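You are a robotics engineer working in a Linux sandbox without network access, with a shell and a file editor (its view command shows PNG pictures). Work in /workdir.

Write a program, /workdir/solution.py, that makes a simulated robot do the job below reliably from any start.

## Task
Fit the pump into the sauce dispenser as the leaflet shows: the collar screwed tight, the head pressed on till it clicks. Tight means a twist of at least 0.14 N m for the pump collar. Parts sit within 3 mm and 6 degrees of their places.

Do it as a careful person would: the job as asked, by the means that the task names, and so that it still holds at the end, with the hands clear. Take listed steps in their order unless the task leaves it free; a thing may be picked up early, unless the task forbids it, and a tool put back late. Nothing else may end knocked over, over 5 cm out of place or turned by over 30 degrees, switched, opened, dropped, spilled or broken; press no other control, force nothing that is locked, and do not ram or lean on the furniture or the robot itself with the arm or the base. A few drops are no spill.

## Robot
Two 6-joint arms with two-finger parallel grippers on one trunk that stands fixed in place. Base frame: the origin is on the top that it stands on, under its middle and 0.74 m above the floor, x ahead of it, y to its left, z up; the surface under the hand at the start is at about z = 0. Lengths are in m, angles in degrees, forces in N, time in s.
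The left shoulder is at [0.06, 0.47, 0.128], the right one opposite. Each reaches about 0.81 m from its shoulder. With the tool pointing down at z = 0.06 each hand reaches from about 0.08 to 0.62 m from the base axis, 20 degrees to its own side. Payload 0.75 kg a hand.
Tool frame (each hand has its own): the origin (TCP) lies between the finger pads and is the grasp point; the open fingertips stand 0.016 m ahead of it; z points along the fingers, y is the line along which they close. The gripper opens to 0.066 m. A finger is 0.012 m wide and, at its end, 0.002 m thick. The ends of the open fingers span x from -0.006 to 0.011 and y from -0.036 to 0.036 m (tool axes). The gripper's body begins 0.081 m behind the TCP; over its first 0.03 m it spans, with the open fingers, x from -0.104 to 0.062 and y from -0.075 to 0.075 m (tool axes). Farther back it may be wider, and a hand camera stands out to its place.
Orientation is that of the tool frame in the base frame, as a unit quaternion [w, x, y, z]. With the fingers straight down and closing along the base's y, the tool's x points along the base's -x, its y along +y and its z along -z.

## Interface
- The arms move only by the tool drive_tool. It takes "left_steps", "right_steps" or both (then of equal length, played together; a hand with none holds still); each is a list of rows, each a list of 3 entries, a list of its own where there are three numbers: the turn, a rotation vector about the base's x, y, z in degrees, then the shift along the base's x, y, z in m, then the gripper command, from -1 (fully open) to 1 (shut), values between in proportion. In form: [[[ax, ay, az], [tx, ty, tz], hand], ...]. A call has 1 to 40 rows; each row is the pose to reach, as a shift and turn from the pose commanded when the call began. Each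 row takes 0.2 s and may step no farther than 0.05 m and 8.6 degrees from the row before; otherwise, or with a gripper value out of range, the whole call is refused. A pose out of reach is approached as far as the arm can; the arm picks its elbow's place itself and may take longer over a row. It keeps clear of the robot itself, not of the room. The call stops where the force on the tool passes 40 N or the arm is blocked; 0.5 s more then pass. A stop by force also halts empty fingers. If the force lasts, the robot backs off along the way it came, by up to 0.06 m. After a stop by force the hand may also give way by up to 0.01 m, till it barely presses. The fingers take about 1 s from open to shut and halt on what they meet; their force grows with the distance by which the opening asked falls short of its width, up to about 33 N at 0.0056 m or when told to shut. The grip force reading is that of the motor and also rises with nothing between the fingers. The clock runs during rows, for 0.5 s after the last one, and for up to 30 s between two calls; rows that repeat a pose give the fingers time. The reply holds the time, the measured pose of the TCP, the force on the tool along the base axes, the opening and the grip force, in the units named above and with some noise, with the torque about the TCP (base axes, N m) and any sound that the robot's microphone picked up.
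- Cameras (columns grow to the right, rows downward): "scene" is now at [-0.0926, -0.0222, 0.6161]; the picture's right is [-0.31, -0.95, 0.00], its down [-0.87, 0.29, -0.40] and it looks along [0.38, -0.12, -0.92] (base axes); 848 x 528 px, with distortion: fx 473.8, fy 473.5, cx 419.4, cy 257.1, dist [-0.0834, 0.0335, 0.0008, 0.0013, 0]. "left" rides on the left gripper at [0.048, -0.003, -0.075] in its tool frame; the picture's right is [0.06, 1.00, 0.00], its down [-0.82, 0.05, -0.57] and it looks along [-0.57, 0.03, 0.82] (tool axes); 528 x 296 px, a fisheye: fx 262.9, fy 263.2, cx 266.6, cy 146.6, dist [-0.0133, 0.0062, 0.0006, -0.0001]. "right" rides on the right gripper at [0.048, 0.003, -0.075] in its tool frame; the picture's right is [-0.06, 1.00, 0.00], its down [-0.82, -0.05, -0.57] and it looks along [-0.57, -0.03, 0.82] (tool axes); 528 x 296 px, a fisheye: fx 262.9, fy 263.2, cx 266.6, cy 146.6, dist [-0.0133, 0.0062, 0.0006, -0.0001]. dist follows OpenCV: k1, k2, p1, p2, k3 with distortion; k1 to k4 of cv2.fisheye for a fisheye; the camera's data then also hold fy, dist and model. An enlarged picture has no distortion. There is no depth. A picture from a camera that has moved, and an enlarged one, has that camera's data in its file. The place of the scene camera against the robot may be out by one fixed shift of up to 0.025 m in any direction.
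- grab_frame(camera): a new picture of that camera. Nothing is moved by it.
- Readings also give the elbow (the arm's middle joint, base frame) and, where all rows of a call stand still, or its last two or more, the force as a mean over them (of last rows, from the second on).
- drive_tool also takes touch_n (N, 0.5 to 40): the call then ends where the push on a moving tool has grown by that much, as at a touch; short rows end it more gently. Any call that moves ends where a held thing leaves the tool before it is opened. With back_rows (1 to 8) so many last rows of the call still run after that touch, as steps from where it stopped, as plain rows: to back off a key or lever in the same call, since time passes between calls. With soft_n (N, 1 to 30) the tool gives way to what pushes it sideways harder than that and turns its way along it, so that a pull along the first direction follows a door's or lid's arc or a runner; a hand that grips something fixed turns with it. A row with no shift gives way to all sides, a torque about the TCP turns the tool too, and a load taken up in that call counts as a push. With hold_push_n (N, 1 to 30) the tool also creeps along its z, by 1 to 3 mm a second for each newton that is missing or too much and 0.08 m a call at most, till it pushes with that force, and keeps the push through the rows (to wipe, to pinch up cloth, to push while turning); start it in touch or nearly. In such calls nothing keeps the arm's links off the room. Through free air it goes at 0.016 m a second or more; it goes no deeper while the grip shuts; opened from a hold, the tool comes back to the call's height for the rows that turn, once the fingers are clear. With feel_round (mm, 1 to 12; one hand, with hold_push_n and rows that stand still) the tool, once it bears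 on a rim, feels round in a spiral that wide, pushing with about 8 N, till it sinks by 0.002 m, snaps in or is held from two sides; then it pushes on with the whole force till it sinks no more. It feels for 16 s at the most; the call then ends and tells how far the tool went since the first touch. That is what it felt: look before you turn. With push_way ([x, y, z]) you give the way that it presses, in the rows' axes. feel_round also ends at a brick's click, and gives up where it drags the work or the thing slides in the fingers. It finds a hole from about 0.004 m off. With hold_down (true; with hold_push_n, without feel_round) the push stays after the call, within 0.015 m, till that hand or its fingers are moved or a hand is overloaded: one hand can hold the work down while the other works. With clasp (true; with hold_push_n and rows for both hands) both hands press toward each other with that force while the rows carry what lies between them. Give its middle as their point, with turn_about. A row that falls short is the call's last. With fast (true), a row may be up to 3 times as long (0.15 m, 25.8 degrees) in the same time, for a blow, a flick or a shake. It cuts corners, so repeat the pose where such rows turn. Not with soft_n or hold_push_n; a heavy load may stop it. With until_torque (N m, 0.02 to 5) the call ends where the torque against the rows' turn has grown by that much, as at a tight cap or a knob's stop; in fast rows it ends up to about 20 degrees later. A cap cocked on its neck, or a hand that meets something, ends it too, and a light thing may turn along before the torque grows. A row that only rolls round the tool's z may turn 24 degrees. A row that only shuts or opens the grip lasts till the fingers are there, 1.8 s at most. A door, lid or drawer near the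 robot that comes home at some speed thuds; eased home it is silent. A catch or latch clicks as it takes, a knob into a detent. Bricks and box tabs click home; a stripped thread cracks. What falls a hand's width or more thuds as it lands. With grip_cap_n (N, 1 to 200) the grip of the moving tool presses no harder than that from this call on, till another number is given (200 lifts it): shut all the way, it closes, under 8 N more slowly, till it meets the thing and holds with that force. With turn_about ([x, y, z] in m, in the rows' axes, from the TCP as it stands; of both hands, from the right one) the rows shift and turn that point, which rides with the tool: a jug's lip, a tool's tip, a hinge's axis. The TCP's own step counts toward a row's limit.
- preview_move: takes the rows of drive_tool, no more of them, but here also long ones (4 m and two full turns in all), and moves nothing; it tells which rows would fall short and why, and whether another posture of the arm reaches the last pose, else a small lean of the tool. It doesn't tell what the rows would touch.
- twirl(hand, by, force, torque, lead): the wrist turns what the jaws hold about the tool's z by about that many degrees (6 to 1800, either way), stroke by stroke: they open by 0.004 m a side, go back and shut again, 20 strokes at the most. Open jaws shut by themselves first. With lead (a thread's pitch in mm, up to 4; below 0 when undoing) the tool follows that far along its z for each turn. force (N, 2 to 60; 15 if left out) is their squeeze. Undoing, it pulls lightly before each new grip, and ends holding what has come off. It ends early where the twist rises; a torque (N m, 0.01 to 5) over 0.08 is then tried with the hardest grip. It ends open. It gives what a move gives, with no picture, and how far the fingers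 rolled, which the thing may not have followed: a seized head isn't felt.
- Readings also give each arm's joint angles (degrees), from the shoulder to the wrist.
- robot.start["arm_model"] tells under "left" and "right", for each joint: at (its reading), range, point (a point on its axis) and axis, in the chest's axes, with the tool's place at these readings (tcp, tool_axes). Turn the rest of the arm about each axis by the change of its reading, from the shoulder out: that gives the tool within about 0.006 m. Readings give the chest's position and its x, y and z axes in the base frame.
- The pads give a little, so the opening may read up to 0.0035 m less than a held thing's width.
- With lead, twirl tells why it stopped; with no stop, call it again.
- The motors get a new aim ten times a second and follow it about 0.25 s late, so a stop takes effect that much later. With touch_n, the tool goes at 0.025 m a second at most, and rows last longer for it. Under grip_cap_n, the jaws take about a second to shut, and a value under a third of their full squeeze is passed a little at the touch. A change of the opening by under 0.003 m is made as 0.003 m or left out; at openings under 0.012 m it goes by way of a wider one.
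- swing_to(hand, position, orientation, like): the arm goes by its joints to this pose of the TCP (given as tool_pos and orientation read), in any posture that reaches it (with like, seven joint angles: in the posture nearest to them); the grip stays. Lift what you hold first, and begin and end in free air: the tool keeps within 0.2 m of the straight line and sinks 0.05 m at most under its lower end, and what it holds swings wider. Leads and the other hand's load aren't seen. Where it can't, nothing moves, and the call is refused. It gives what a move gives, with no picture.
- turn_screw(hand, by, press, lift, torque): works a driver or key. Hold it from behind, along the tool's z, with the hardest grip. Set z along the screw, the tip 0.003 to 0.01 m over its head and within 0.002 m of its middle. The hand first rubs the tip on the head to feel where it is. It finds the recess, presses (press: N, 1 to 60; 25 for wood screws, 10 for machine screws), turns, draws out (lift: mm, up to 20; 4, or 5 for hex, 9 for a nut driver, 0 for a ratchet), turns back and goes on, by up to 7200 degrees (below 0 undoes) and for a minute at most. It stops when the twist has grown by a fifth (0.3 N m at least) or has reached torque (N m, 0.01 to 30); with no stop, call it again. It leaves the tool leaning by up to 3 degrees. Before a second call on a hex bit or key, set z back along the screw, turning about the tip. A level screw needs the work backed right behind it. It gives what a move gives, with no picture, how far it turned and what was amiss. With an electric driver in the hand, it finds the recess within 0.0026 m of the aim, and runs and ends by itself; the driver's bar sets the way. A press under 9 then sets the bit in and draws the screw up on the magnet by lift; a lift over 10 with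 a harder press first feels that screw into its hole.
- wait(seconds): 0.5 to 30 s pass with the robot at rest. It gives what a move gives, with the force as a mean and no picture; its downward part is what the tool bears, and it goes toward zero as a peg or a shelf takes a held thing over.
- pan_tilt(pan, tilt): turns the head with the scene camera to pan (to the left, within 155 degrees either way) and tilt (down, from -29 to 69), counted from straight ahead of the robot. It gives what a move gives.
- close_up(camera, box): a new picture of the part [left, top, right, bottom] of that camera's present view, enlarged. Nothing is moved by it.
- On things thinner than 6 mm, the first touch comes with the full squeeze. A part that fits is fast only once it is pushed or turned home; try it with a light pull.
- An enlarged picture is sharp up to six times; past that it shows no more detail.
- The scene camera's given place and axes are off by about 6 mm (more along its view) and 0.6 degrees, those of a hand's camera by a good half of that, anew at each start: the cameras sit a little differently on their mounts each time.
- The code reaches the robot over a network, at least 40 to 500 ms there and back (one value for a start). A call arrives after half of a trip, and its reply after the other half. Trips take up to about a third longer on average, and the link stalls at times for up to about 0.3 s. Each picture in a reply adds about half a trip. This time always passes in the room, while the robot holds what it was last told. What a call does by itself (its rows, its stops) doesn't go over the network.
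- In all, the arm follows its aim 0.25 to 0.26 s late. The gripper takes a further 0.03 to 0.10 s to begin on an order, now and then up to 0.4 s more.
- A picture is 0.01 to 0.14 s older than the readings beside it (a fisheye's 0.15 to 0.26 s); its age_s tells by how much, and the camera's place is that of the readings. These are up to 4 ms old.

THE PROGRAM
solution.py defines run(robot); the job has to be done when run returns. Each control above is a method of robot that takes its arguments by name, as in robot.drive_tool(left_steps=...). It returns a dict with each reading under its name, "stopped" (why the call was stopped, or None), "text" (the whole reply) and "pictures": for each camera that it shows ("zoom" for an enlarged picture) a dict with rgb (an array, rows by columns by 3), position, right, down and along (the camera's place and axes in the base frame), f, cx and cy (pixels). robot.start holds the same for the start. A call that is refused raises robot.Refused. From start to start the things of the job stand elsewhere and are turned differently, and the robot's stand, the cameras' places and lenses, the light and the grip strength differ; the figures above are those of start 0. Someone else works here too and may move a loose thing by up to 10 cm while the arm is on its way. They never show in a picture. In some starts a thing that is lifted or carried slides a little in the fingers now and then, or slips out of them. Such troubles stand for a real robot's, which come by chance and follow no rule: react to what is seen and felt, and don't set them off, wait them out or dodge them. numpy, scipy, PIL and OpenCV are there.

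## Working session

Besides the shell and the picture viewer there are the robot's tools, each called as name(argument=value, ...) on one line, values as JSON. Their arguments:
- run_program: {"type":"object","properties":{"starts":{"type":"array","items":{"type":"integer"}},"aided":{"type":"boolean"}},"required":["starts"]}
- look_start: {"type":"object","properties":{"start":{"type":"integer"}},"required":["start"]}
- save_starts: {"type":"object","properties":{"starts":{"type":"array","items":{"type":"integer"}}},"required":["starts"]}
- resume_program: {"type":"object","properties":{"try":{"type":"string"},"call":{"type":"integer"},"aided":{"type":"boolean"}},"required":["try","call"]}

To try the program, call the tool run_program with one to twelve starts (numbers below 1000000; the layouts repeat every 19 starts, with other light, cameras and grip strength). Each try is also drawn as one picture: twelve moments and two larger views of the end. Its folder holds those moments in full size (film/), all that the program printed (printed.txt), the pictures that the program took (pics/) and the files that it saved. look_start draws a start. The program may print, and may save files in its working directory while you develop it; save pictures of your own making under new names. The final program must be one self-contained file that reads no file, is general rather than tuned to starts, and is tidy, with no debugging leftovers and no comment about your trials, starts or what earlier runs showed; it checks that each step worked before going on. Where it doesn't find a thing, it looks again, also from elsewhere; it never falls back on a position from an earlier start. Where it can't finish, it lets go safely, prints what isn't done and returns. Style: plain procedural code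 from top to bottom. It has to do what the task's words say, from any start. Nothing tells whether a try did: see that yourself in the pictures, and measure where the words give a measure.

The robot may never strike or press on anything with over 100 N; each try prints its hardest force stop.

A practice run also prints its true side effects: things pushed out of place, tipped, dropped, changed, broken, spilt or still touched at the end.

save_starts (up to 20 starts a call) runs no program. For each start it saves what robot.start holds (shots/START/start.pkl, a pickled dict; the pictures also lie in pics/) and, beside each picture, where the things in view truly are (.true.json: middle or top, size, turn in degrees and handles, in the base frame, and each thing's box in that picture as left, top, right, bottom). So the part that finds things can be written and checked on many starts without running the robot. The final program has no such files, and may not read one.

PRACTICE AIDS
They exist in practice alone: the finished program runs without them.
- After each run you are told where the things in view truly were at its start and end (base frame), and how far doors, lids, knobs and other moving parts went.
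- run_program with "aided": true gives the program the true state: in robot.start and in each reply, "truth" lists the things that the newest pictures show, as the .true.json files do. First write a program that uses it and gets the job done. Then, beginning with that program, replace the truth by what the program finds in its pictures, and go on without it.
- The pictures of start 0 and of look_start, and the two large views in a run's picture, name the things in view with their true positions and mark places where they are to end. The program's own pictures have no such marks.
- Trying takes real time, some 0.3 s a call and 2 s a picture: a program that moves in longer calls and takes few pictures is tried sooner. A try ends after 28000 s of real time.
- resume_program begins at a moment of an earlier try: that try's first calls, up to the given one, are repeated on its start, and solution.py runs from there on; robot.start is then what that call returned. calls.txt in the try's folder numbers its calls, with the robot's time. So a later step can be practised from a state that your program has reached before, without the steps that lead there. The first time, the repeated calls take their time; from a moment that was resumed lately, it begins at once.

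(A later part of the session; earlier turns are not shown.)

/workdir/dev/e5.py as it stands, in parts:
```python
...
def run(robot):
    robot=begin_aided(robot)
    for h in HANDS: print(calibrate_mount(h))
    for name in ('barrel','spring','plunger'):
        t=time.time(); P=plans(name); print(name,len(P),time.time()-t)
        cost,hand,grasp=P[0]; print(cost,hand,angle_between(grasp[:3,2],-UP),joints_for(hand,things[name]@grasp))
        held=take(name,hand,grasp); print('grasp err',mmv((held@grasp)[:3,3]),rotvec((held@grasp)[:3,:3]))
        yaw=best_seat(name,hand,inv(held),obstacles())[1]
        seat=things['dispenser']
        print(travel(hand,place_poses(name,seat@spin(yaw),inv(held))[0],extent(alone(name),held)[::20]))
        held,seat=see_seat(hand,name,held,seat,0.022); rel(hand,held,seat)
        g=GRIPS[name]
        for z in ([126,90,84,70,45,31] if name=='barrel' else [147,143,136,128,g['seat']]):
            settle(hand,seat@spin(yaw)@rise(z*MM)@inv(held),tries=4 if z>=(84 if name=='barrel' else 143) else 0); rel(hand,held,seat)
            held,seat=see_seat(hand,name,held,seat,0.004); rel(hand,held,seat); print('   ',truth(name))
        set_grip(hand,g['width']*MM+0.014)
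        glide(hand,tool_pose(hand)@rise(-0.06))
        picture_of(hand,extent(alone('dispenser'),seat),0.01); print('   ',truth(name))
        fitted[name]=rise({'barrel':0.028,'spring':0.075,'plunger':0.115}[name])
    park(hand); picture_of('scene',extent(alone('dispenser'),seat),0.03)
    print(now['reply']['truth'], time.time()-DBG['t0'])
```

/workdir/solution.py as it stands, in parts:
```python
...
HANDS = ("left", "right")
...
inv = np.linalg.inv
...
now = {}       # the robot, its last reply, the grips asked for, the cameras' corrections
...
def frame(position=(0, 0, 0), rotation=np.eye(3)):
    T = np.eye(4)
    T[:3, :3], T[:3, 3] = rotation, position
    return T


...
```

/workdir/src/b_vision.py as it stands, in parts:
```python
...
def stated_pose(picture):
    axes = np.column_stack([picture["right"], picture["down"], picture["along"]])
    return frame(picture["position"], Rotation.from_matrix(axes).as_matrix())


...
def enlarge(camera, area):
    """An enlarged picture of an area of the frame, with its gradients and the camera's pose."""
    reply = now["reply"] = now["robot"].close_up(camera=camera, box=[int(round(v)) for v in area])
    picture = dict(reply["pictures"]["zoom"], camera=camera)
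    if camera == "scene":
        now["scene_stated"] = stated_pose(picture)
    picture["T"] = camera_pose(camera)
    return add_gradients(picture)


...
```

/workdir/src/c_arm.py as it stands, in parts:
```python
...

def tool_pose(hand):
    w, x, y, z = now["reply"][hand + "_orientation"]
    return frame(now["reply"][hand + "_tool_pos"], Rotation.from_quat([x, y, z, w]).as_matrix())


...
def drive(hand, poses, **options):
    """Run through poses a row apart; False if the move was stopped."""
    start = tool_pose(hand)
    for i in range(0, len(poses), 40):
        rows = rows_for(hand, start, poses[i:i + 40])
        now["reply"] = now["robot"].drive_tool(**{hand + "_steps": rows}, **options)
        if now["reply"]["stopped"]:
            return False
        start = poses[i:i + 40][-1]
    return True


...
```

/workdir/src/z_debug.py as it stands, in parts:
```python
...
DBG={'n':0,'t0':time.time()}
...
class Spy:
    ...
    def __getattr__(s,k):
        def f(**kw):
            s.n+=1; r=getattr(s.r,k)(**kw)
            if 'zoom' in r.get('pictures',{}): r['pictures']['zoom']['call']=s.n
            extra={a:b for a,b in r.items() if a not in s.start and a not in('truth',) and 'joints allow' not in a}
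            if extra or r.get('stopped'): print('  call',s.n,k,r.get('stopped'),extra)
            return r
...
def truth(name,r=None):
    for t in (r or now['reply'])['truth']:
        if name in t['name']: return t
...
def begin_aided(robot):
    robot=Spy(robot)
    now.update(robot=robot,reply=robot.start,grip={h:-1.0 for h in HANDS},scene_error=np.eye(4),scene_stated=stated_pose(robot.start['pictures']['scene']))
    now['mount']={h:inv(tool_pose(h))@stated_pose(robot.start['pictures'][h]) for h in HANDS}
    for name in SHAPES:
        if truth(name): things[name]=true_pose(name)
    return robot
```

```bash
cd /workdir && python3 - <<'E'
import re
def sub(f,a,b):
    s=open(f).read(); assert a in s,(f,a); open(f,'w').write(s.replace(a,b))
sub('src/b_vision.py','''    reply = now["reply"] = now["robot"].close_up(camera=camera, box=[int(round(v)) for v in area])
    picture = dict(reply["pictures"]["zoom"], camera=camera)
    if camera == "scene":
        now["scene_stated"] = stated_pose(picture)
''','''    reply = now["robot"].close_up(camera=camera, box=[int(round(v)) for v in area])
    picture = dict(reply["pictures"]["zoom"], camera=camera)
    if camera == "scene":
        now["scene_stated"] = stated_pose(picture)
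    else:
        now["tool"][camera] = stated_pose(picture) @ inv(now["stated_mount"][camera])
''')
sub('src/c_arm.py','''def tool_pose(hand):
    w, x, y, z = now["reply"][hand + "_orientation"]
    return frame(now["reply"][hand + "_tool_pos"], Rotation.from_quat([x, y, z, w]).as_matrix())
''','''def take_readings(reply):
    """Keep a reply's readings; True if its call ran to the end."""
    now["reply"] = reply
    for hand in HANDS:
        w, x, y, z = reply[hand + "_orientation"]
        now["tool"][hand] = frame(reply[hand + "_tool_pos"], Rotation.from_quat([x, y, z, w]).as_matrix())
    return not reply.get("stopped")


def tool_pose(hand):
    return now["tool"][hand]
''')
sub('src/c_arm.py','''        now["reply"] = now["robot"].drive_tool(**{hand + "_steps": rows}, **options)
        if now["reply"]["stopped"]:
            return False
''','''        if not take_readings(now["robot"].drive_tool(**{hand + "_steps": rows}, **options)):
            return False
''')
sub('src/z_debug.py','''    now.update(robot=robot,reply=robot.start,grip''','''    now.update(robot=robot,tool={},grip''')
sub('src/z_debug.py','''    now['mount']={h:inv(tool_pose(h))@stated_pose(robot.start['pictures'][h]) for h in HANDS}
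''','''    take_readings(robot.start); DBG['truth']=robot.start.get('truth')
    now['stated_mount']={h:inv(tool_pose(h))@stated_pose(robot.start['pictures'][h]) for h in HANDS}; now['mount']=dict(now['stated_mount'])
''')
sub('src/z_debug.py','''            extra={a:b for a,b in r.items() if a not in s.start and a not in('truth',) and 'joints allow' not in a}
''','''            if r.get('truth'): DBG['truth']=r['truth']
            extra={a:b for a,b in r.items() if a not in s.start and a not in('truth',) and 'joints allow' not in a and 'of its own' not in a}
''')
sub('src/z_debug.py','''(r or now['reply'])['truth']''','''(r['truth'] if r else DBG['truth'])''')
sub('dev/e5.py',"now['reply']['truth']","DBG['truth']")
E
cat dev/off.py
cat > build.sh <<'E'
#!/bin/bash
# usage: build.sh [dev file]  -> solution.py
cd /workdir
if [ -z "$1" ]; then cat src/[a-y]_*.py > solution.py; else cat src/[a-z]_*.py $@ > solution.py; fi
python3 -m py_compile solution.py && rm -rf __pycache__ && wc -l solution.py
E
chmod +x build.sh; ./build.sh dev/e5.py
```

```text
import pickle,json,sys,time
import numpy as np
def load_core(extra=''):
    import glob
    ns={}; exec(compile(''.join(open(f).read() for f in sorted(glob.glob('src/[a-y]_*.py')))+extra,'core','exec'),ns); return ns
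class Fake:
    def __init__(s,start): s.start=start
def truths(s):
    T={}
    for c in ['scene','left','right']:
        for t in json.load(open(f'shots/{s}/pics/000_{c}.true.json'))['things']: T[t['name'].split()[-1]]=t
    return T
def setup(ns,s,fill=True):
    d=pickle.load(open(f'shots/{s}/start.pkl','rb')); now=ns['now']; now.clear(); ns['things'].clear(); ns['fitted'].clear()
    now.update(robot=Fake(d),reply=d,grip={'left':-1,'right':-1})
    out={}
    for n,t in truths(s).items():
        T=ns['frame']([*t['centre'][:2],t['foot_top_z'][0]],ns['rz'](t['yaw']))
        out[n]=T@ns['frame']([0,0.0275,0]) if n=='head' else T
    if 'block' not in out: out['block']=ns['rise'](-0.026)@out['spring']
    if fill: ns['things'].update(out)
    return out
801 solution.py
```

run_program(starts=[15,11], aided=true)

```text
start 15: the program ran to its end; ended at 169 s after 119 calls; force stops 0; side effects: none; picture: runs/010_start15/film.png
truly, at the start (base frame, m): sauce dispenser middle [0.237, -0.032, 0.06], turned -92.0 degrees; pump barrel middle [0.214, 0.144, 0.056], turned -131.0 degrees; pump spring middle [0.304, 0.164, 0.046], turned -98.0 degrees; pump plunger middle [0.295, 0.105, 0.055], turned -98.0 degrees; pump collar middle [0.393, -0.117, 0.019], turned -156.0 degrees; pump head middle [0.381, -0.299, 0.012], turned -126.0 degrees; pump parts block middle [0.304, 0.164, 0.018], turned -98.0 degrees; pump leaflet middle [0.488, 0.195, 0.133], turned -93.0 degrees
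truly, at the end (base frame, m): sauce dispenser middle [0.237, -0.032, 0.06], turned -92.0 degrees; pump barrel middle [0.237, -0.032, 0.084], turned -132.0 degrees; pump spring middle [0.238, -0.032, 0.096], turned -128.0 degrees; pump plunger middle [0.237, -0.032, 0.145], turned -118.0 degrees; pump collar middle [0.393, -0.117, 0.019], turned -156.0 degrees; pump head middle [0.381, -0.299, 0.012], turned -126.0 degrees; pump leaflet middle [0.488, 0.195, 0.133], turned -93.0 degrees
9 d [-0.5, -0.1, 0.1] rot [-0.0, 0.0, -0.1] t=154 (0.2s)
   rel [-0.2, 0.1, 135.6] tilt [ 0.5 -0.1] F [5.0, -11.3, 3.4] w 0.0113
    {'name': 'pump plunger', 'centre': [0.237, -0.032, 0.165], 'size': [0.022, 0.022, 0.058], 'yaw': -116.0, 'tilt': 1, 'foot_top_z': [0.135, 0.194]}
   rel [0.8, 0.5, 126.5] tilt [-0.1 -0. ] F [5.2, -13.1, 2.6] w 0.0113
  match#49 left plunger q 0.43 d [0.1, 0.0, -0.1] rot [0.2, -0.1, -0.0] t=156 (0.2s)
  match#50 left dispenser+barrel q 0.63 d [0.1, 0.6, 0.3] rot [0.3, 0.3, 0.0] t=156 (0.2s)
   rel [-0.5, 0.0, 124.1] tilt [-0.1 -0.5] F [5.2, -13.1, 2.6] w 0.0113
    {'name': 'pump plunger', 'centre': [0.237, -0.031, 0.153], 'size': [0.022, 0.022, 0.058], 'yaw': -116.0, 'tilt': 1, 'foot_top_z': [0.124, 0.183]}
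   rel [0.2, -0.8, 120.5] tilt [-0.4 -0.3] F [2.7, -9.2, 3.6] w 0.0113
  match#51 left plunger q 0.32 d [-0.0, 0.1, 0.2] rot [-0.4, -0.1, 0.0] t=158 (0.2s)
  match#52 left dispenser+barrel q 0.61 d [0.2, -0.0, -0.1] rot [-0.0, -0.1, 0.0] t=158 (0.2s)
   rel [-0.2, -0.4, 120.6] tilt [-0.8 -0.3] F [2.7, -9.2, 3.6] w 0.0113
    {'name': 'pump plunger', 'centre': [0.236, -0.032, 0.15], 'size': [0.022, 0.022, 0.058], 'yaw': -116.0, 'tilt': 1, 'foot_top_z': [0.12, 0.179]}
  call 115 drive_tool None {'left_mean force': [3.44, -9.51, 3.08], 'right_mean force': [-0.25, 0.2, 0.28]}
    {'name': 'pump plunger', 'centre': [0.237, -0.032, 0.145], 'size': [0.022, 0.022, 0.058], 'yaw': -118.0, 'tilt': 0, 'foot_top_z': [0.116, 0.174]}
[{'name': 'sauce dispenser', 'centre': [0.237, -0.032, 0.06], 'size': [0.124, 0.15, 0.12], 'yaw': -92.0, 'tilt': 0, 'foot_top_z': [0.0, 0.12]}, {'name': 'pump barrel', 'centre': [0.237, -0.032, 0.084], 'size': [0.04, 0.04, 0.112], 'yaw': -132.0, 'tilt': 0, 'foot_top_z': [0.028, 0.14]}, {'name': 'pump spring', 'centre': [0.238, -0.032, 0.096], 'size': [0.02, 0.02, 0.04], 'yaw': -128.0, 'tilt': 0, 'foot_top_z': [0.076, 0.116]}, {'name': 'pump plunger', 'centre': [0.237, -0.032, 0.145], 'size': [0.022, 0.022, 0.058], 'yaw': -118.0, 'tilt': 0, 'foot_top_z': [0.116, 0.174]}, {'name': 'pump collar', 'centre': [0.393, -0.117, 0.019], 'size': [0.053, 0.053, 0.038], 'yaw': -156.0, 'tilt': 0, 'foot_top_z': [0.0, 0.038]}, {'name': 'pump head', 'centre': [0.381, -0.299, 0.012], 'size': [0.034, 0.089, 0.024], 'yaw': -126.0, 'tilt': 0, 'foot_top_z': [0.0, 0.024]}, {'name': 'pump leaflet', 'centre': [0.488, 0.195, 0.133], 'size': [0.42, 0.193, 0.265], 'yaw': -93.0, 'tilt': 0, 'foot_top_z': [0.0, 0.265]}] 441.1277551651001

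start 11: the program ran to its end; ended at 122 s after 112 calls; force stops 0; side effects: none; picture: runs/010_start11/film.png
truly, at the start (base frame, m): sauce dispenser middle [0.235, 0.014, 0.06], turned -85.0 degrees; pump barrel middle [0.068, 0.157, 0.056], turned -156.0 degrees; pump spring middle [0.277, 0.223, 0.046], turned -101.0 degrees; pump plunger middle [0.265, 0.165, 0.055], turned -101.0 degrees; pump collar middle [0.377, -0.057, 0.019], turned -116.0 degrees; pump head middle [0.245, -0.233, 0.012], turned 102.0 degrees; pump parts block middle [0.277, 0.223, 0.018], turned -101.0 degrees; pump leaflet middle [0.468, 0.319, 0.133], turned -96.0 degrees
truly, at the end (base frame, m): sauce dispenser middle [0.235, 0.014, 0.06], turned -85.0 degrees; pump barrel middle [0.234, 0.014, 0.084], turned -127.0 degrees; pump spring middle [0.235, 0.012, 0.096], turned -104.0 degrees; pump plunger middle [0.234, 0.014, 0.145], turned -100.0 degrees; pump collar middle [0.377, -0.057, 0.019], turned -116.0 degrees; pump head middle [0.245, -0.233, 0.012], turned 102.0 degrees; pump leaflet middle [0.468, 0.319, 0.133], turned -96.0 degrees; pump parts block middle [0.276, 0.227, 0.018], turned -102.0 degrees
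pump plunger', 'centre': [0.235, 0.015, 0.167], 'size': [0.022, 0.022, 0.058], 'yaw': -101.0, 'tilt': 1, 'foot_top_z': [0.137, 0.196]}
   rel [-0.7, 0.7, 126.4] tilt [ 0.1 -0.2] F [5.4, -12.4, 1.6] w 0.0118
  match#49 left plunger q 0.46 d [0.0, -0.0, 0.0] rot [-0.1, -0.1, -0.0] t=112 (0.2s)
  match#50 left dispenser+barrel q 0.62 d [-0.4, 0.8, 0.3] rot [0.2, 0.3, 0.0] t=112 (0.2s)
   rel [0.1, 0.6, 126.3] tilt [-0.3 -0.6] F [5.4, -12.4, 1.6] w 0.0118
    {'name': 'pump plunger', 'centre': [0.235, 0.014, 0.156], 'size': [0.022, 0.022, 0.058], 'yaw': -101.0, 'tilt': 2, 'foot_top_z': [0.126, 0.185]}
   rel [-0.9, -0.3, 120.7] tilt [-0.6 -0.5] F [2.6, -5.0, 2.7] w 0.0118
  match#51 left plunger q 0.34 d [-0.1, 0.1, 0.3] rot [-0.5, -0.2, -0.0] t=114 (0.1s)
  match#52 left dispenser+barrel q 0.63 d [-0.6, 0.3, -0.1] rot [-0.1, 0.0, -0.0] t=114 (0.2s)
   rel [0.1, 0.3, 121.4] tilt [-1.1 -0.7] F [2.6, -5.0, 2.7] w 0.0118
    {'name': 'pump plunger', 'centre': [0.235, 0.015, 0.15], 'size': [0.022, 0.022, 0.058], 'yaw': -101.0, 'tilt': 2, 'foot_top_z': [0.121, 0.18]}
  call 108 drive_tool None {'left_mean force': [-0.39, -0.25, -0.45], 'right_mean force': [0.17, 0.29, 0.13]}
    {'name': 'pump plunger', 'centre': [0.234, 0.014, 0.145], 'size': [0.022, 0.022, 0.058], 'yaw': -100.0, 'tilt': 0, 'foot_top_z': [0.116, 0.174]}
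[{'name': 'sauce dispenser', 'centre': [0.235, 0.014, 0.06], 'size': [0.124, 0.15, 0.12], 'yaw': -85.0, 'tilt': 0, 'foot_top_z': [0.0, 0.12]}, {'name': 'pump barrel', 'centre': [0.234, 0.014, 0.084], 'size': [0.04, 0.04, 0.112], 'yaw': -127.0, 'tilt': 0, 'foot_top_z': [0.028, 0.14]}, {'name': 'pump spring', 'centre': [0.235, 0.012, 0.096], 'size': [0.02, 0.02, 0.04], 'yaw': -104.0, 'tilt': 0, 'foot_top_z': [0.076, 0.116]}, {'name': 'pump plunger', 'centre': [0.234, 0.014, 0.145], 'size': [0.022, 0.022, 0.058], 'yaw': -100.0, 'tilt': 0, 'foot_top_z': [0.116, 0.174]}, {'name': 'pump collar', 'centre': [0.377, -0.057, 0.019], 'size': [0.053, 0.053, 0.038], 'yaw': -116.0, 'tilt': 0, 'foot_top_z': [0.0, 0.038]}, {'name': 'pump head', 'centre': [0.245, -0.233, 0.012], 'size': [0.034, 0.089, 0.024], 'yaw': 102.0, 'tilt': 0, 'foot_top_z': [0.0, 0.024]}, {'name': 'pump leaflet', 'centre': [0.468, 0.319, 0.133], 'size': [0.42, 0.193, 0.265], 'yaw': -96.0, 'tilt': 0, 'foot_top_z': [0.0, 0.265]}, {'name': 'pump parts block', 'centre': [0.276, 0.227, 0.018], 'size': [0.19, 0.064, 0.036], 'yaw': -102.0, 'tilt': 0, 'foot_top_z': [0.0, 0.036]}] 340.12641620635986
```

```bash
cd /workdir && cut -c1-220 runs/010_start15/printed.txt | grep -v "mean force" | head -170
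```

```text
  match#1 left other q 0.80 d [2.7, -4.1, -0.3] rot [-0.1, 0.0, -0.0] t=0 (0.4s)
True
  match#2 right other q 0.79 d [-3.4, -1.9, 3.7] rot [0.0, 0.0, -0.2] t=0 (0.3s)
True
barrel 140 0.5599699020385742
3.0131976857727034 left 25.00000000024577 [-62.7494  -9.7542 126.9761  -5.6355  38.1405  11.9246]
  match#3 left barrel q 0.68 d [-3.2, -2.2, 0.4] rot [-1.4, 2.2, -0.0] t=11 (0.7s)
  match#4 left barrel q 0.68 d [-1.2, -0.4, 0.2] rot [0.1, 0.3, -0.0] t=15 (0.7s)
  match#5 left barrel q 0.65 d [0.1, 0.4, -0.1] rot [0.0, -0.1, 0.0] t=25 (0.4s)
width 0.0305 33.0
  match#6 left barrel q 0.60 d [-1.9, -1.3, 0.2] rot [-0.2, 1.2, -0.0] t=30 (0.3s)
grasp err [-3.4, 0.2, -0.5] [ 0.6869 -0.4529 -0.6392]
True
  match#7 left barrel q 0.59 d [-0.2, 0.6, -0.4] rot [0.9, 0.3, 0.0] t=33 (0.3s)
  match#8 left dispenser q 0.80 d [-5.2, -4.3, 0.9] rot [-0.8, 2.5, 6.7] t=33 (0.9s)
   rel [-34.4, -2.8, 136.3] tilt [ 0.8 -2.7] F [-4.3, 11.0, -6.4] w 0.0305
   rel [1.2, 1.1, 126.8] tilt [-0.1 -0.1] F [1.1, -2.3, 2.5] w 0.0305
  match#9 left barrel q 0.59 d [0.3, -0.1, 0.0] rot [-0.1, -0.2, 0.0] t=42 (0.3s)
  match#10 left dispenser q 0.88 d [-3.3, -1.3, 0.3] rot [-0.2, -0.0, 0.0] t=42 (0.1s)
   rel [0.3, 5.4, 126.6] tilt [-0.  -0.4] F [1.1, -2.3, 2.5] w 0.0305
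    {'name': 'pump barrel', 'centre': [0.242, -0.032, 0.182], 'size': [0.04, 0.04, 0.112], 'yaw': -132.0, 'tilt': 1, 'foot_top_z': [0.126, 0.239]}
   rel [-1.2, -1.0, 85.4] tilt [0.5 0.3] F [1.2, -4.2, -3.8] w 0.0305
  match#11 left barrel q 0.55 d [0.0, 0.3, 0.0] rot [0.1, 0.0, -0.0] t=50 (0.2s)
  match#12 left dispenser q 0.76 d [1.7, 1.3, -0.1] rot [0.1, -0.0, -0.1] t=50 (0.1s)
   rel [-0.9, -2.0, 85.4] tilt [0.5 0.1] F [1.2, -4.2, -3.8] w 0.0305
    {'name': 'pump barrel', 'centre': [0.235, -0.032, 0.141], 'size': [0.04, 0.04, 0.112], 'yaw': -131.0, 'tilt': 0, 'foot_top_z': [0.085, 0.198]}
   rel [-1.7, 0.2, 86.1] tilt [ 0.  -0.2] F [-0.7, 0.3, -2.6] w 0.0305
  match#13 left barrel q 0.54 d [-0.1, 0.0, -0.0] rot [0.0, 0.0, -0.0] t=56 (0.3s)
  match#14 left dispenser q 0.76 d [-0.2, -0.2, 0.1] rot [-0.0, 0.1, -0.1] t=56 (0.1s)
   rel [-2.0, 0.6, 85.9] tilt [-0.  -0.4] F [-0.7, 0.3, -2.6] w 0.0305
    {'name': 'pump barrel', 'centre': [0.237, -0.03, 0.142], 'size': [0.04, 0.04, 0.112], 'yaw': -132.0, 'tilt': 1, 'foot_top_z': [0.086, 0.198]}
   rel [2.7, 1.2, 80.9] tilt [-1.  -0.4] F [0.5, -2.6, 3.8] w 0.0305
  match#15 left barrel q 0.53 d [0.1, -0.0, -0.0] rot [-0.0, -0.0, 0.0] t=59 (0.2s)
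  match#16 left dispenser q 0.78 d [-0.6, -0.2, -0.1] rot [-0.1, 0.1, -0.1] t=59 (0.1s)
   rel [2.5, 1.3, 79.5] tilt [-1.  -0.4] F [0.5, -2.6, 3.8] w 0.0305
    {'name': 'pump barrel', 'centre': [0.238, -0.033, 0.135], 'size': [0.04, 0.04, 0.112], 'yaw': -131.0, 'tilt': 2, 'foot_top_z': [0.079, 0.192]}
   rel [2.7, 1.2, 49.4] tilt [-0.6 -0.2] F [0.3, -1.2, 3.2] w 0.0305
  match#17 left barrel q 0.43 d [0.3, 1.7, -0.6] rot [1.5, -0.0, -0.1] t=62 (0.2s)
  match#18 left dispenser q 0.73 d [1.3, 0.9, -0.0] rot [0.1, -0.1, 0.2] t=62 (0.1s)
   rel [1.4, 0.7, 48.2] tilt [ 0.9 -0.3] F [0.3, -1.2, 3.2] w 0.0305
    {'name': 'pump barrel', 'centre': [0.237, -0.032, 0.105], 'size': [0.04, 0.04, 0.112], 'yaw': -131.0, 'tilt': 2, 'foot_top_z': [0.048, 0.162]}
   rel [1.1, 1.0, 28.2] tilt [-0.1  0. ] F [4.2, -10.2, 2.7] w 0.0305
  match#19 left barrel q 0.41 d [-0.1, 0.2, 0.5] rot [-0.5, -0.1, 0.0] t=64 (0.2s)
  match#20 left dispenser q 0.79 d [0.7, -0.2, 0.1] rot [-0.2, 0.0, -0.1] t=64 (0.1s)
   rel [0.7, 0.2, 28.1] tilt [-0.3 -0.2] F [4.2, -10.2, 2.7] w 0.0305
    {'name': 'pump barrel', 'centre': [0.237, -0.031, 0.084], 'size': [0.04, 0.04, 0.112], 'yaw': -131.0, 'tilt': 0, 'foot_top_z': [0.028, 0.141]}
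    {'name': 'pump barrel', 'centre': [0.237, -0.032, 0.084], 'size': [0.04, 0.04, 0.112], 'yaw': -132.0, 'tilt': 0, 'foot_top_z': [0.028, 0.14]}
spring 103 0.6063950061798096
6.150937409972796 left 25.00000000024577 [-46.8974   1.8751 124.931  -17.2698  30.8333  34.2243]
  match#21 left spring q 0.32 d [1.7, -8.3, -8.2] rot [2.2, 1.5, 0.3] t=74 (0.3s)
  match#22 left spring q 0.21 d [-1.1, 2.1, 2.9] rot [1.1, -0.1, -1.1] t=78 (0.3s)
  match#23 left spring q 0.21 d [-1.6, 2.4, 0.6] rot [0.6, 0.7, 0.4] t=82 (0.5s)
width 0.0178 33.0
  match#24 left spring q 0.20 d [-0.1, -0.8, -0.3] rot [-0.7, 1.2, 0.2] t=87 (0.7s)
grasp err [2.5, 0.1, -0.8] [ 1.4213  0.6606 -1.6133]
True
  match#25 left spring q 0.26 d [0.8, -0.5, 2.4] rot [-0.5, -0.7, 0.1] t=91 (0.1s)
  match#26 left dispenser+barrel q 0.53 d [-3.9, -4.2, 1.3] rot [-1.2, 2.2, 6.7] t=91 (0.7s)
   rel [-34.2, -4.5, 160.0] tilt [-0.2 -3.4] F [-3.9, 11.5, -2.1] w 0.0178
   rel [0.1, -0.2, 143.7] tilt [0.3 0.3] F [4.3, -9.7, 3.5] w 0.0178
  match#27 left spring q 0.25 d [-1.3, 1.5, 0.9] rot [0.5, 1.4, -0.0] t=99 (0.1s)
  match#28 left dispenser+barrel q 0.52 d [-2.7, -0.3, 0.2] rot [0.3, -0.1, 0.1] t=99 (0.2s)
   rel [-2.9, 2.0, 144.2] tilt [0.6 1.5] F [4.3, -9.7, 3.5] w 0.0178
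    {'name': 'pump spring', 'centre': [0.238, -0.026, 0.166], 'size': [0.02, 0.02, 0.04], 'yaw': -100.0, 'tilt': 4, 'foot_top_z': [0.145, 0.187]}
   rel [-0.9, 0.4, 141.5] tilt [-0.   0.1] F [6.0, -14.5, 1.1] w 0.0178
  match#29 left spring q 0.27 d [-0.1, 0.9, 0.4] rot [0.4, -0.1, -0.0] t=106 (0.1s)
  match#30 left dispenser+barrel q 0.51 d [-0.3, -0.6, 0.0] rot [-0.2, 0.1, -0.1] t=106 (0.2s)
   rel [-2.0, 0.7, 141.8] tilt [ 0.6 -0.3] F [6.0, -14.5, 1.1] w 0.0178
    {'name': 'pump spring', 'centre': [0.237, -0.027, 0.163], 'size': [0.02, 0.02, 0.04], 'yaw': -100.0, 'tilt': 5, 'foot_top_z': [0.142, 0.184]}
   rel [1.0, 0.4, 141.4] tilt [-0.3 -0.2] F [4.0, -10.4, 1.7] w 0.0178
  match#31 left spring q 0.26 d [-0.1, -0.0, 0.1] rot [-0.2, 0.2, -0.1] t=108 (0.1s)
  match#32 left dispenser+barrel q 0.51 d [-0.6, -0.2, -0.6] rot [-0.1, 0.0, -0.2] t=108 (0.3s)
   rel [1.2, 0.1, 141.7] tilt [-0.5  0.1] F [4.0, -10.4, 1.7] w 0.0178
    {'name': 'pump spring', 'centre': [0.236, -0.03, 0.163], 'size': [0.02, 0.02, 0.04], 'yaw': -100.0, 'tilt': 6, 'foot_top_z': [0.141, 0.184]}
   rel [0.5, -0.0, 134.0] tilt [-0.5  0. ] F [3.0, -8.0, 3.7] w 0.0178
  match#33 left spring q 0.25 d [0.1, 0.2, 0.3] rot [-0.9, -0.9, 0.1] t=110 (0.1s)
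  match#34 left dispenser+barrel q 0.52 d [0.5, 0.4, 0.3] rot [-0.0, 0.0, 0.1] t=110 (0.2s)
   rel [-0.1, -0.4, 132.7] tilt [-1.4 -0.9] F [3.0, -8.0, 3.7] w 0.0178
    {'name': 'pump spring', 'centre': [0.235, -0.029, 0.154], 'size': [0.02, 0.02, 0.04], 'yaw': -100.0, 'tilt': 6, 'foot_top_z': [0.132, 0.175]}
   rel [-0.1, -0.4, 126.7] tilt [-0.7 -0.3] F [-3.9, 9.3, -1.9] w 0.0178
  match#35 left spring q 0.22 d [0.5, -1.8, -1.1] rot [0.3, 0.2, 0.1] t=113 (0.1s)
  match#36 left dispenser+barrel q 0.57 d [0.2, 0.1, -0.1] rot [-0.1, -0.1, -0.1] t=113 (0.2s)
   rel [1.5, -0.1, 124.7] tilt [-0.2 -0.1] F [-3.9, 9.3, -1.9] w 0.0178
    {'name': 'pump spring', 'centre': [0.236, -0.029, 0.147], 'size': [0.02, 0.02, 0.04], 'yaw': -100.0, 'tilt': 5, 'foot_top_z': [0.126, 0.168]}
    {'name': 'pump spring', 'centre': [0.238, -0.032, 0.096], 'size': [0.02, 0.02, 0.04], 'yaw': -129.0, 'tilt': 0, 'foot_top_z': [0.076, 0.116]}
plunger 108 0.5391204357147217
4.5001506284359 left 25.00000000024577 [-58.2598   7.279  115.8014   4.1832  32.0808  -8.3156]
  match#37 left plunger q 0.73 d [-0.8, -3.1, 1.0] rot [-1.9, 2.0, 0.0] t=122 (0.6s)
  match#38 left plunger q 0.69 d [-0.3, 0.3, 0.1] rot [0.3, 0.2, -0.0] t=129 (0.6s)
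  match#39 left plunger q 0.64 d [-0.5, -0.0, -0.3] rot [0.1, 0.1, -0.0] t=133 (0.4s)
width 0.0113 32.9
  match#40 left plunger q 0.55 d [0.9, 0.2, 0.5] rot [-0.4, -0.8, 0.0] t=138 (0.5s)
grasp err [2.1, -0.0, -1.2] [-0.0193 -0.5098 -0.1189]
True
  match#41 left plunger q 0.56 d [-0.1, -0.1, -0.6] rot [0.9, 0.3, -0.0] t=141 (0.2s)
  match#42 left dispenser+barrel q 0.68 d [-4.7, -3.1, 1.2] rot [-0.8, 2.2, 6.8] t=141 (0.7s)
   rel [-31.9, -4.1, 159.3] tilt [ 0.4 -1.8] F [-4.8, 11.9, -4.3] w 0.0113
   rel [-0.3, -0.5, 145.8] tilt [0.2 0.1] F [-4.6, 12.1, -4.3] w 0.0113
  match#43 left plunger q 0.56 d [-0.1, -0.1, 0.1] rot [-0.2, 0.0, 0.0] t=144 (0.2s)
  match#44 left dispenser+barrel q 0.58 d [-2.4, -1.7, 0.1] rot [-0.3, -0.1, 0.1] t=144 (0.2s)
   rel [-1.0, 2.8, 145.7] tilt [0.2 0.1] F [-4.6, 12.1, -4.3] w 0.0113
    {'name': 'pump plunger', 'centre': [0.239, -0.031, 0.175], 'size': [0.022, 0.022, 0.058], 'yaw': -116.0, 'tilt': 1, 'foot_top_z': [0.145, 0.204]}
   rel [-0.8, -0.4, 139.2] tilt [0.3 0. ] F [3.3, -8.8, 2.1] w 0.0113
  match#45 left plunger q 0.54 d [-0.0, 0.1, -0.3] rot [0.6, 0.2, -0.0] t=151 (0.1s)
  match#46 left dispenser+barrel q 0.58 d [0.5, 0.5, -0.3] rot [0.0, 0.0, -0.0] t=151 (0.2s)
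   rel [-1.0, -0.4, 138.8] tilt [0.9 0.1] F [3.3, -8.8, 2.1] w 0.0113
    {'name': 'pump plunger', 'centre': [0.236, -0.031, 0.168], 'size': [0.022, 0.022, 0.058], 'yaw': -116.0, 'tilt': 1, 'foot_top_z': [0.139, 0.197]}
   rel [0.2, -0.4, 136.0] tilt [0.6 0.1] F [5.0, -11.3, 3.4] w 0.0113
  match#47 left plunger q 0.56 d [0.0, -0.0, 0.1] rot [-0.1, -0.0, 0.0] t=154 (0.2s)
  match#48 left dispenser+barrel q 0.59 d [-0.5, -0.1, 0.1] rot [-0.0, 0.0, -0.1] t=154 (0.2s)
   rel [-0.2, 0.1, 135.6] tilt [ 0.5 -0.1] F [5.0, -11.3, 3.4] w 0.0113
    {'name': 'pump plunger', 'centre': [0.237, -0.032, 0.165], 'size': [0.022, 0.022, 0.058], 'yaw': -116.0, 'tilt': 1, 'foot_top_z': [0.135, 0.194]}
   rel [0.8, 0.5, 126.5] tilt [-0.1 -0. ] F [5.2, -13.1, 2.6] w 0.0113
  match#49 left plunger q 0.43 d [0.1, 0.0, -0.1] rot [0.2, -0.1, -0.0] t=156 (0.2s)
  match#50 left dispenser+barrel q 0.63 d [0.1, 0.6, 0.3] rot [0.3, 0.3, 0.0] t=156 (0.2s)
   rel [-0.5, 0.0, 124.1] tilt [-0.1 -0.5] F [5.2, -13.1, 2.6] w 0.0113
    {'name': 'pump plunger', 'centre': [0.237, -0.031, 0.153], 'size': [0.022, 0.022, 0.058], 'yaw': -116.0, 'tilt': 1, 'foot_top_z': [0.124, 0.183]}
   rel [0.2, -0.8, 120.5] tilt [-0.4 -0.3] F [2.7, -9.2, 3.6] w 0.0113
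  match#51 left plunger q 0.32 d [-0.0, 0.1, 0.2] rot [-0.4, -0.1, 0.0] t=158 (0.2s)
  match#52 left dispenser+barrel q 0.61 d [0.2, -0.0, -0.1] rot [-0.0, -0.1, 0.0] t=158 (0.2s)
   rel [-0.2, -0.4, 120.6] tilt [-0.8 -0.3] F [2.7, -9.2, 3.6] w 0.0113
    {'name': 'pump plunger', 'centre': [0.236, -0.032, 0.15], 'size': [0.022, 0.022, 0.058], 'yaw': -116.0, 'tilt': 1, 'foot_top_z': [0.12, 0.179]}
    {'name': 'pump plunger', 'centre': [0.237, -0.032, 0.145], 'size': [0.022, 0.022, 0.058], 'yaw': -118.0, 'tilt': 0, 'foot_top_z': [0.116, 0.174]}
[{'name': 'sauce dispenser', 'centre': [0.237, -0.032, 0.06], 'size': [0.124, 0.15, 0.12], 'yaw': -92.0, 'tilt': 0, 'foot_top_z': [0.0, 0.12]}, {'name': 'pump barrel', 'centre': [0.237, -0.032, 0.084], 'size': [0.04, 0.0
```

View /workdir/runs/010_start15/film.png

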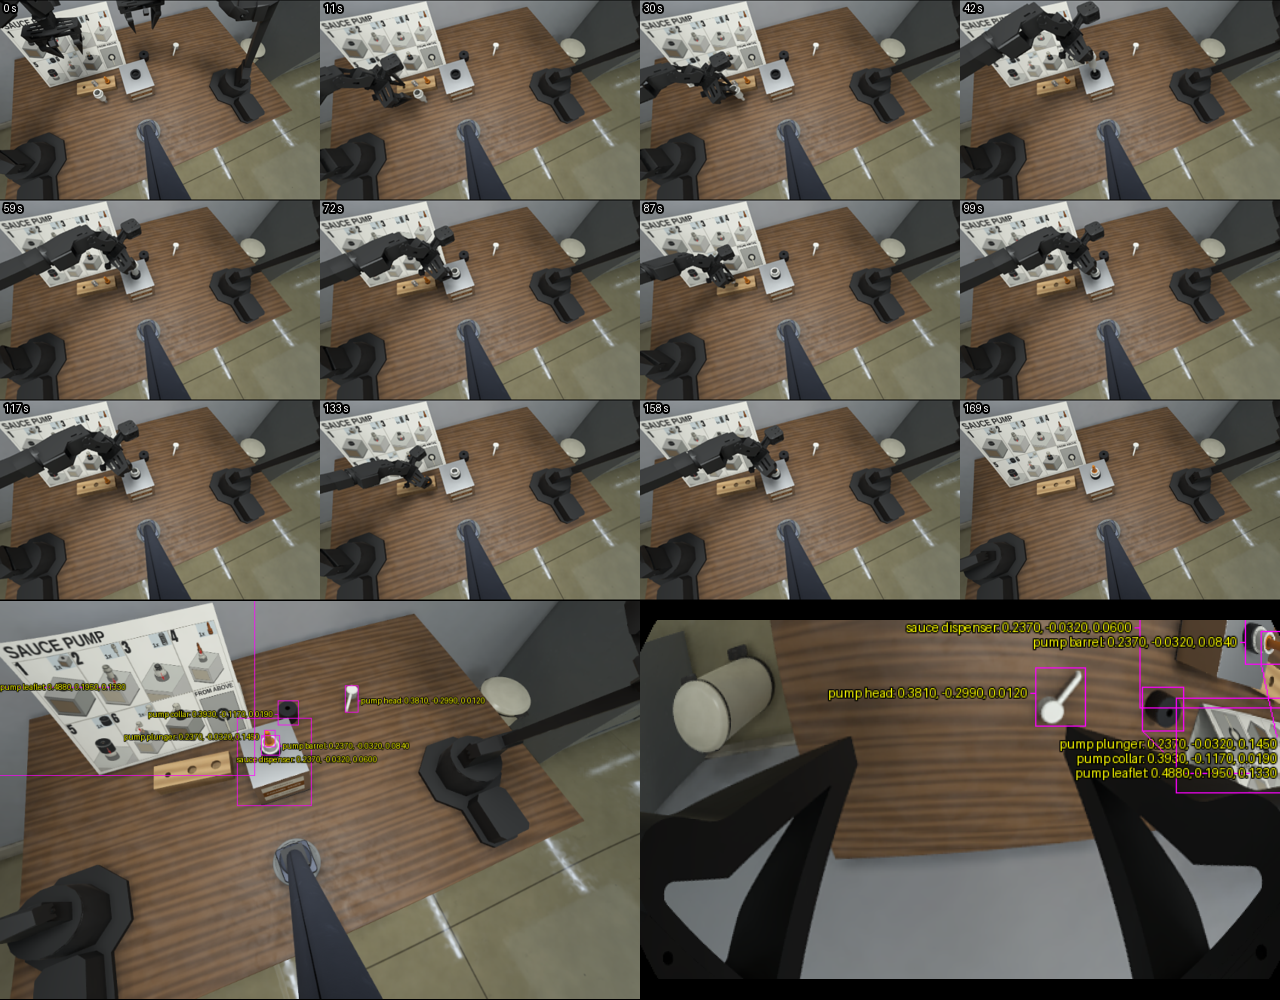

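```bash
cd /workdir && cat dev/vis.py; ls runs/010_start15 | head -20; cat > dev/mont.py <<'E'
import sys,glob
from PIL import Image,ImageDraw
def mont(files,out,cols=4,size=400):
    rows=(len(files)+cols-1)//cols
    ims=[Image.open(f).convert('RGB') for f in files]
    h=max(int(size*i.height/i.width) for i in ims)
    M=Image.new('RGB',(cols*size,rows*h))
    for k,(f,i) in enumerate(zip(files,ims)):
        i=i.resize((size,int(size*i.height/i.width)),Image.LANCZOS); ImageDraw.Draw(i).text((3,3),f.split('/')[-1],fill=(255,255,0)); M.paste(i,(k%cols*size,k//cols*h))
    M.save(out)
if __name__=='__main__':
    d=sys.argv[1]; cols=int(sys.argv[2]); size=int(sys.argv[3])
    fs=[]
    for a in sys.argv[4:]:
        if a[0]=='p': fs+=sorted(glob.glob(f'{d}/pics/{int(a[1:]):03d}_*.png'))
        elif a[0]=='f': fs+=sorted(glob.glob(f'{d}/film/*'))[int(a[1:]):int(a[1:])+1]
        elif '-' in a:
            for n in range(int(a.split('-')[0]),int(a.split('-')[1])+1): fs+=sorted(glob.glob(f'{d}/ov_{n:03d}_*.jpg'))
        else: fs+=sorted(glob.glob(f'{d}/ov_{int(a):03d}_*.jpg'))
    mont(fs,'pics/m.png',cols,size)
E
python3 dev/mont.py runs/010_start15 4 400 3 5 6 8 10 21 23 24 28 37 40 44
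```

```text
import numpy as np, json, cv2, glob, pickle
from PIL import Image
from scipy.optimize import least_squares
from scipy.spatial.transform import Rotation as Rot
np.set_printoptions(precision=4,suppress=True,linewidth=200)
def load(f):
    p=json.load(open(f[:-4]+'.json')); p={k:(np.array(v) if isinstance(v,list) else v) for k,v in p.items()}
    p['rgb']=np.array(Image.open(f).convert('RGB')); return p
def montage(ims,cols,out,size=None,gamma=None):
    ims=[Image.open(i).convert('RGB') if isinstance(i,str) else Image.fromarray(i) for i in ims]
    if gamma: ims=[Image.fromarray((255*(np.array(i)/255.)**gamma).astype(np.uint8)) for i in ims]
    if size:
        for i in ims: i.thumbnail(size)
    w=max(i.size[0] for i in ims); h=max(i.size[1] for i in ims)
    W=Image.new('RGB',(w*cols,h*((len(ims)+cols-1)//cols)))
    for k,i in enumerate(ims): W.paste(i,((k%cols)*w,(k//cols)*h))
    W.save(out)
calls.txt
film
film.png
ov_001.pkl
ov_001_other.jpg
ov_002.pkl
ov_002_other.jpg
ov_003.pkl
ov_003_barrel.jpg
ov_004.pkl
ov_004_barrel.jpg
ov_005.pkl
ov_005_barrel.jpg
ov_006.pkl
ov_006_barrel.jpg
ov_007.pkl
ov_007_barrel.jpg
ov_008.pkl
ov_008_dispenser.jpg
ov_009.pkl
```

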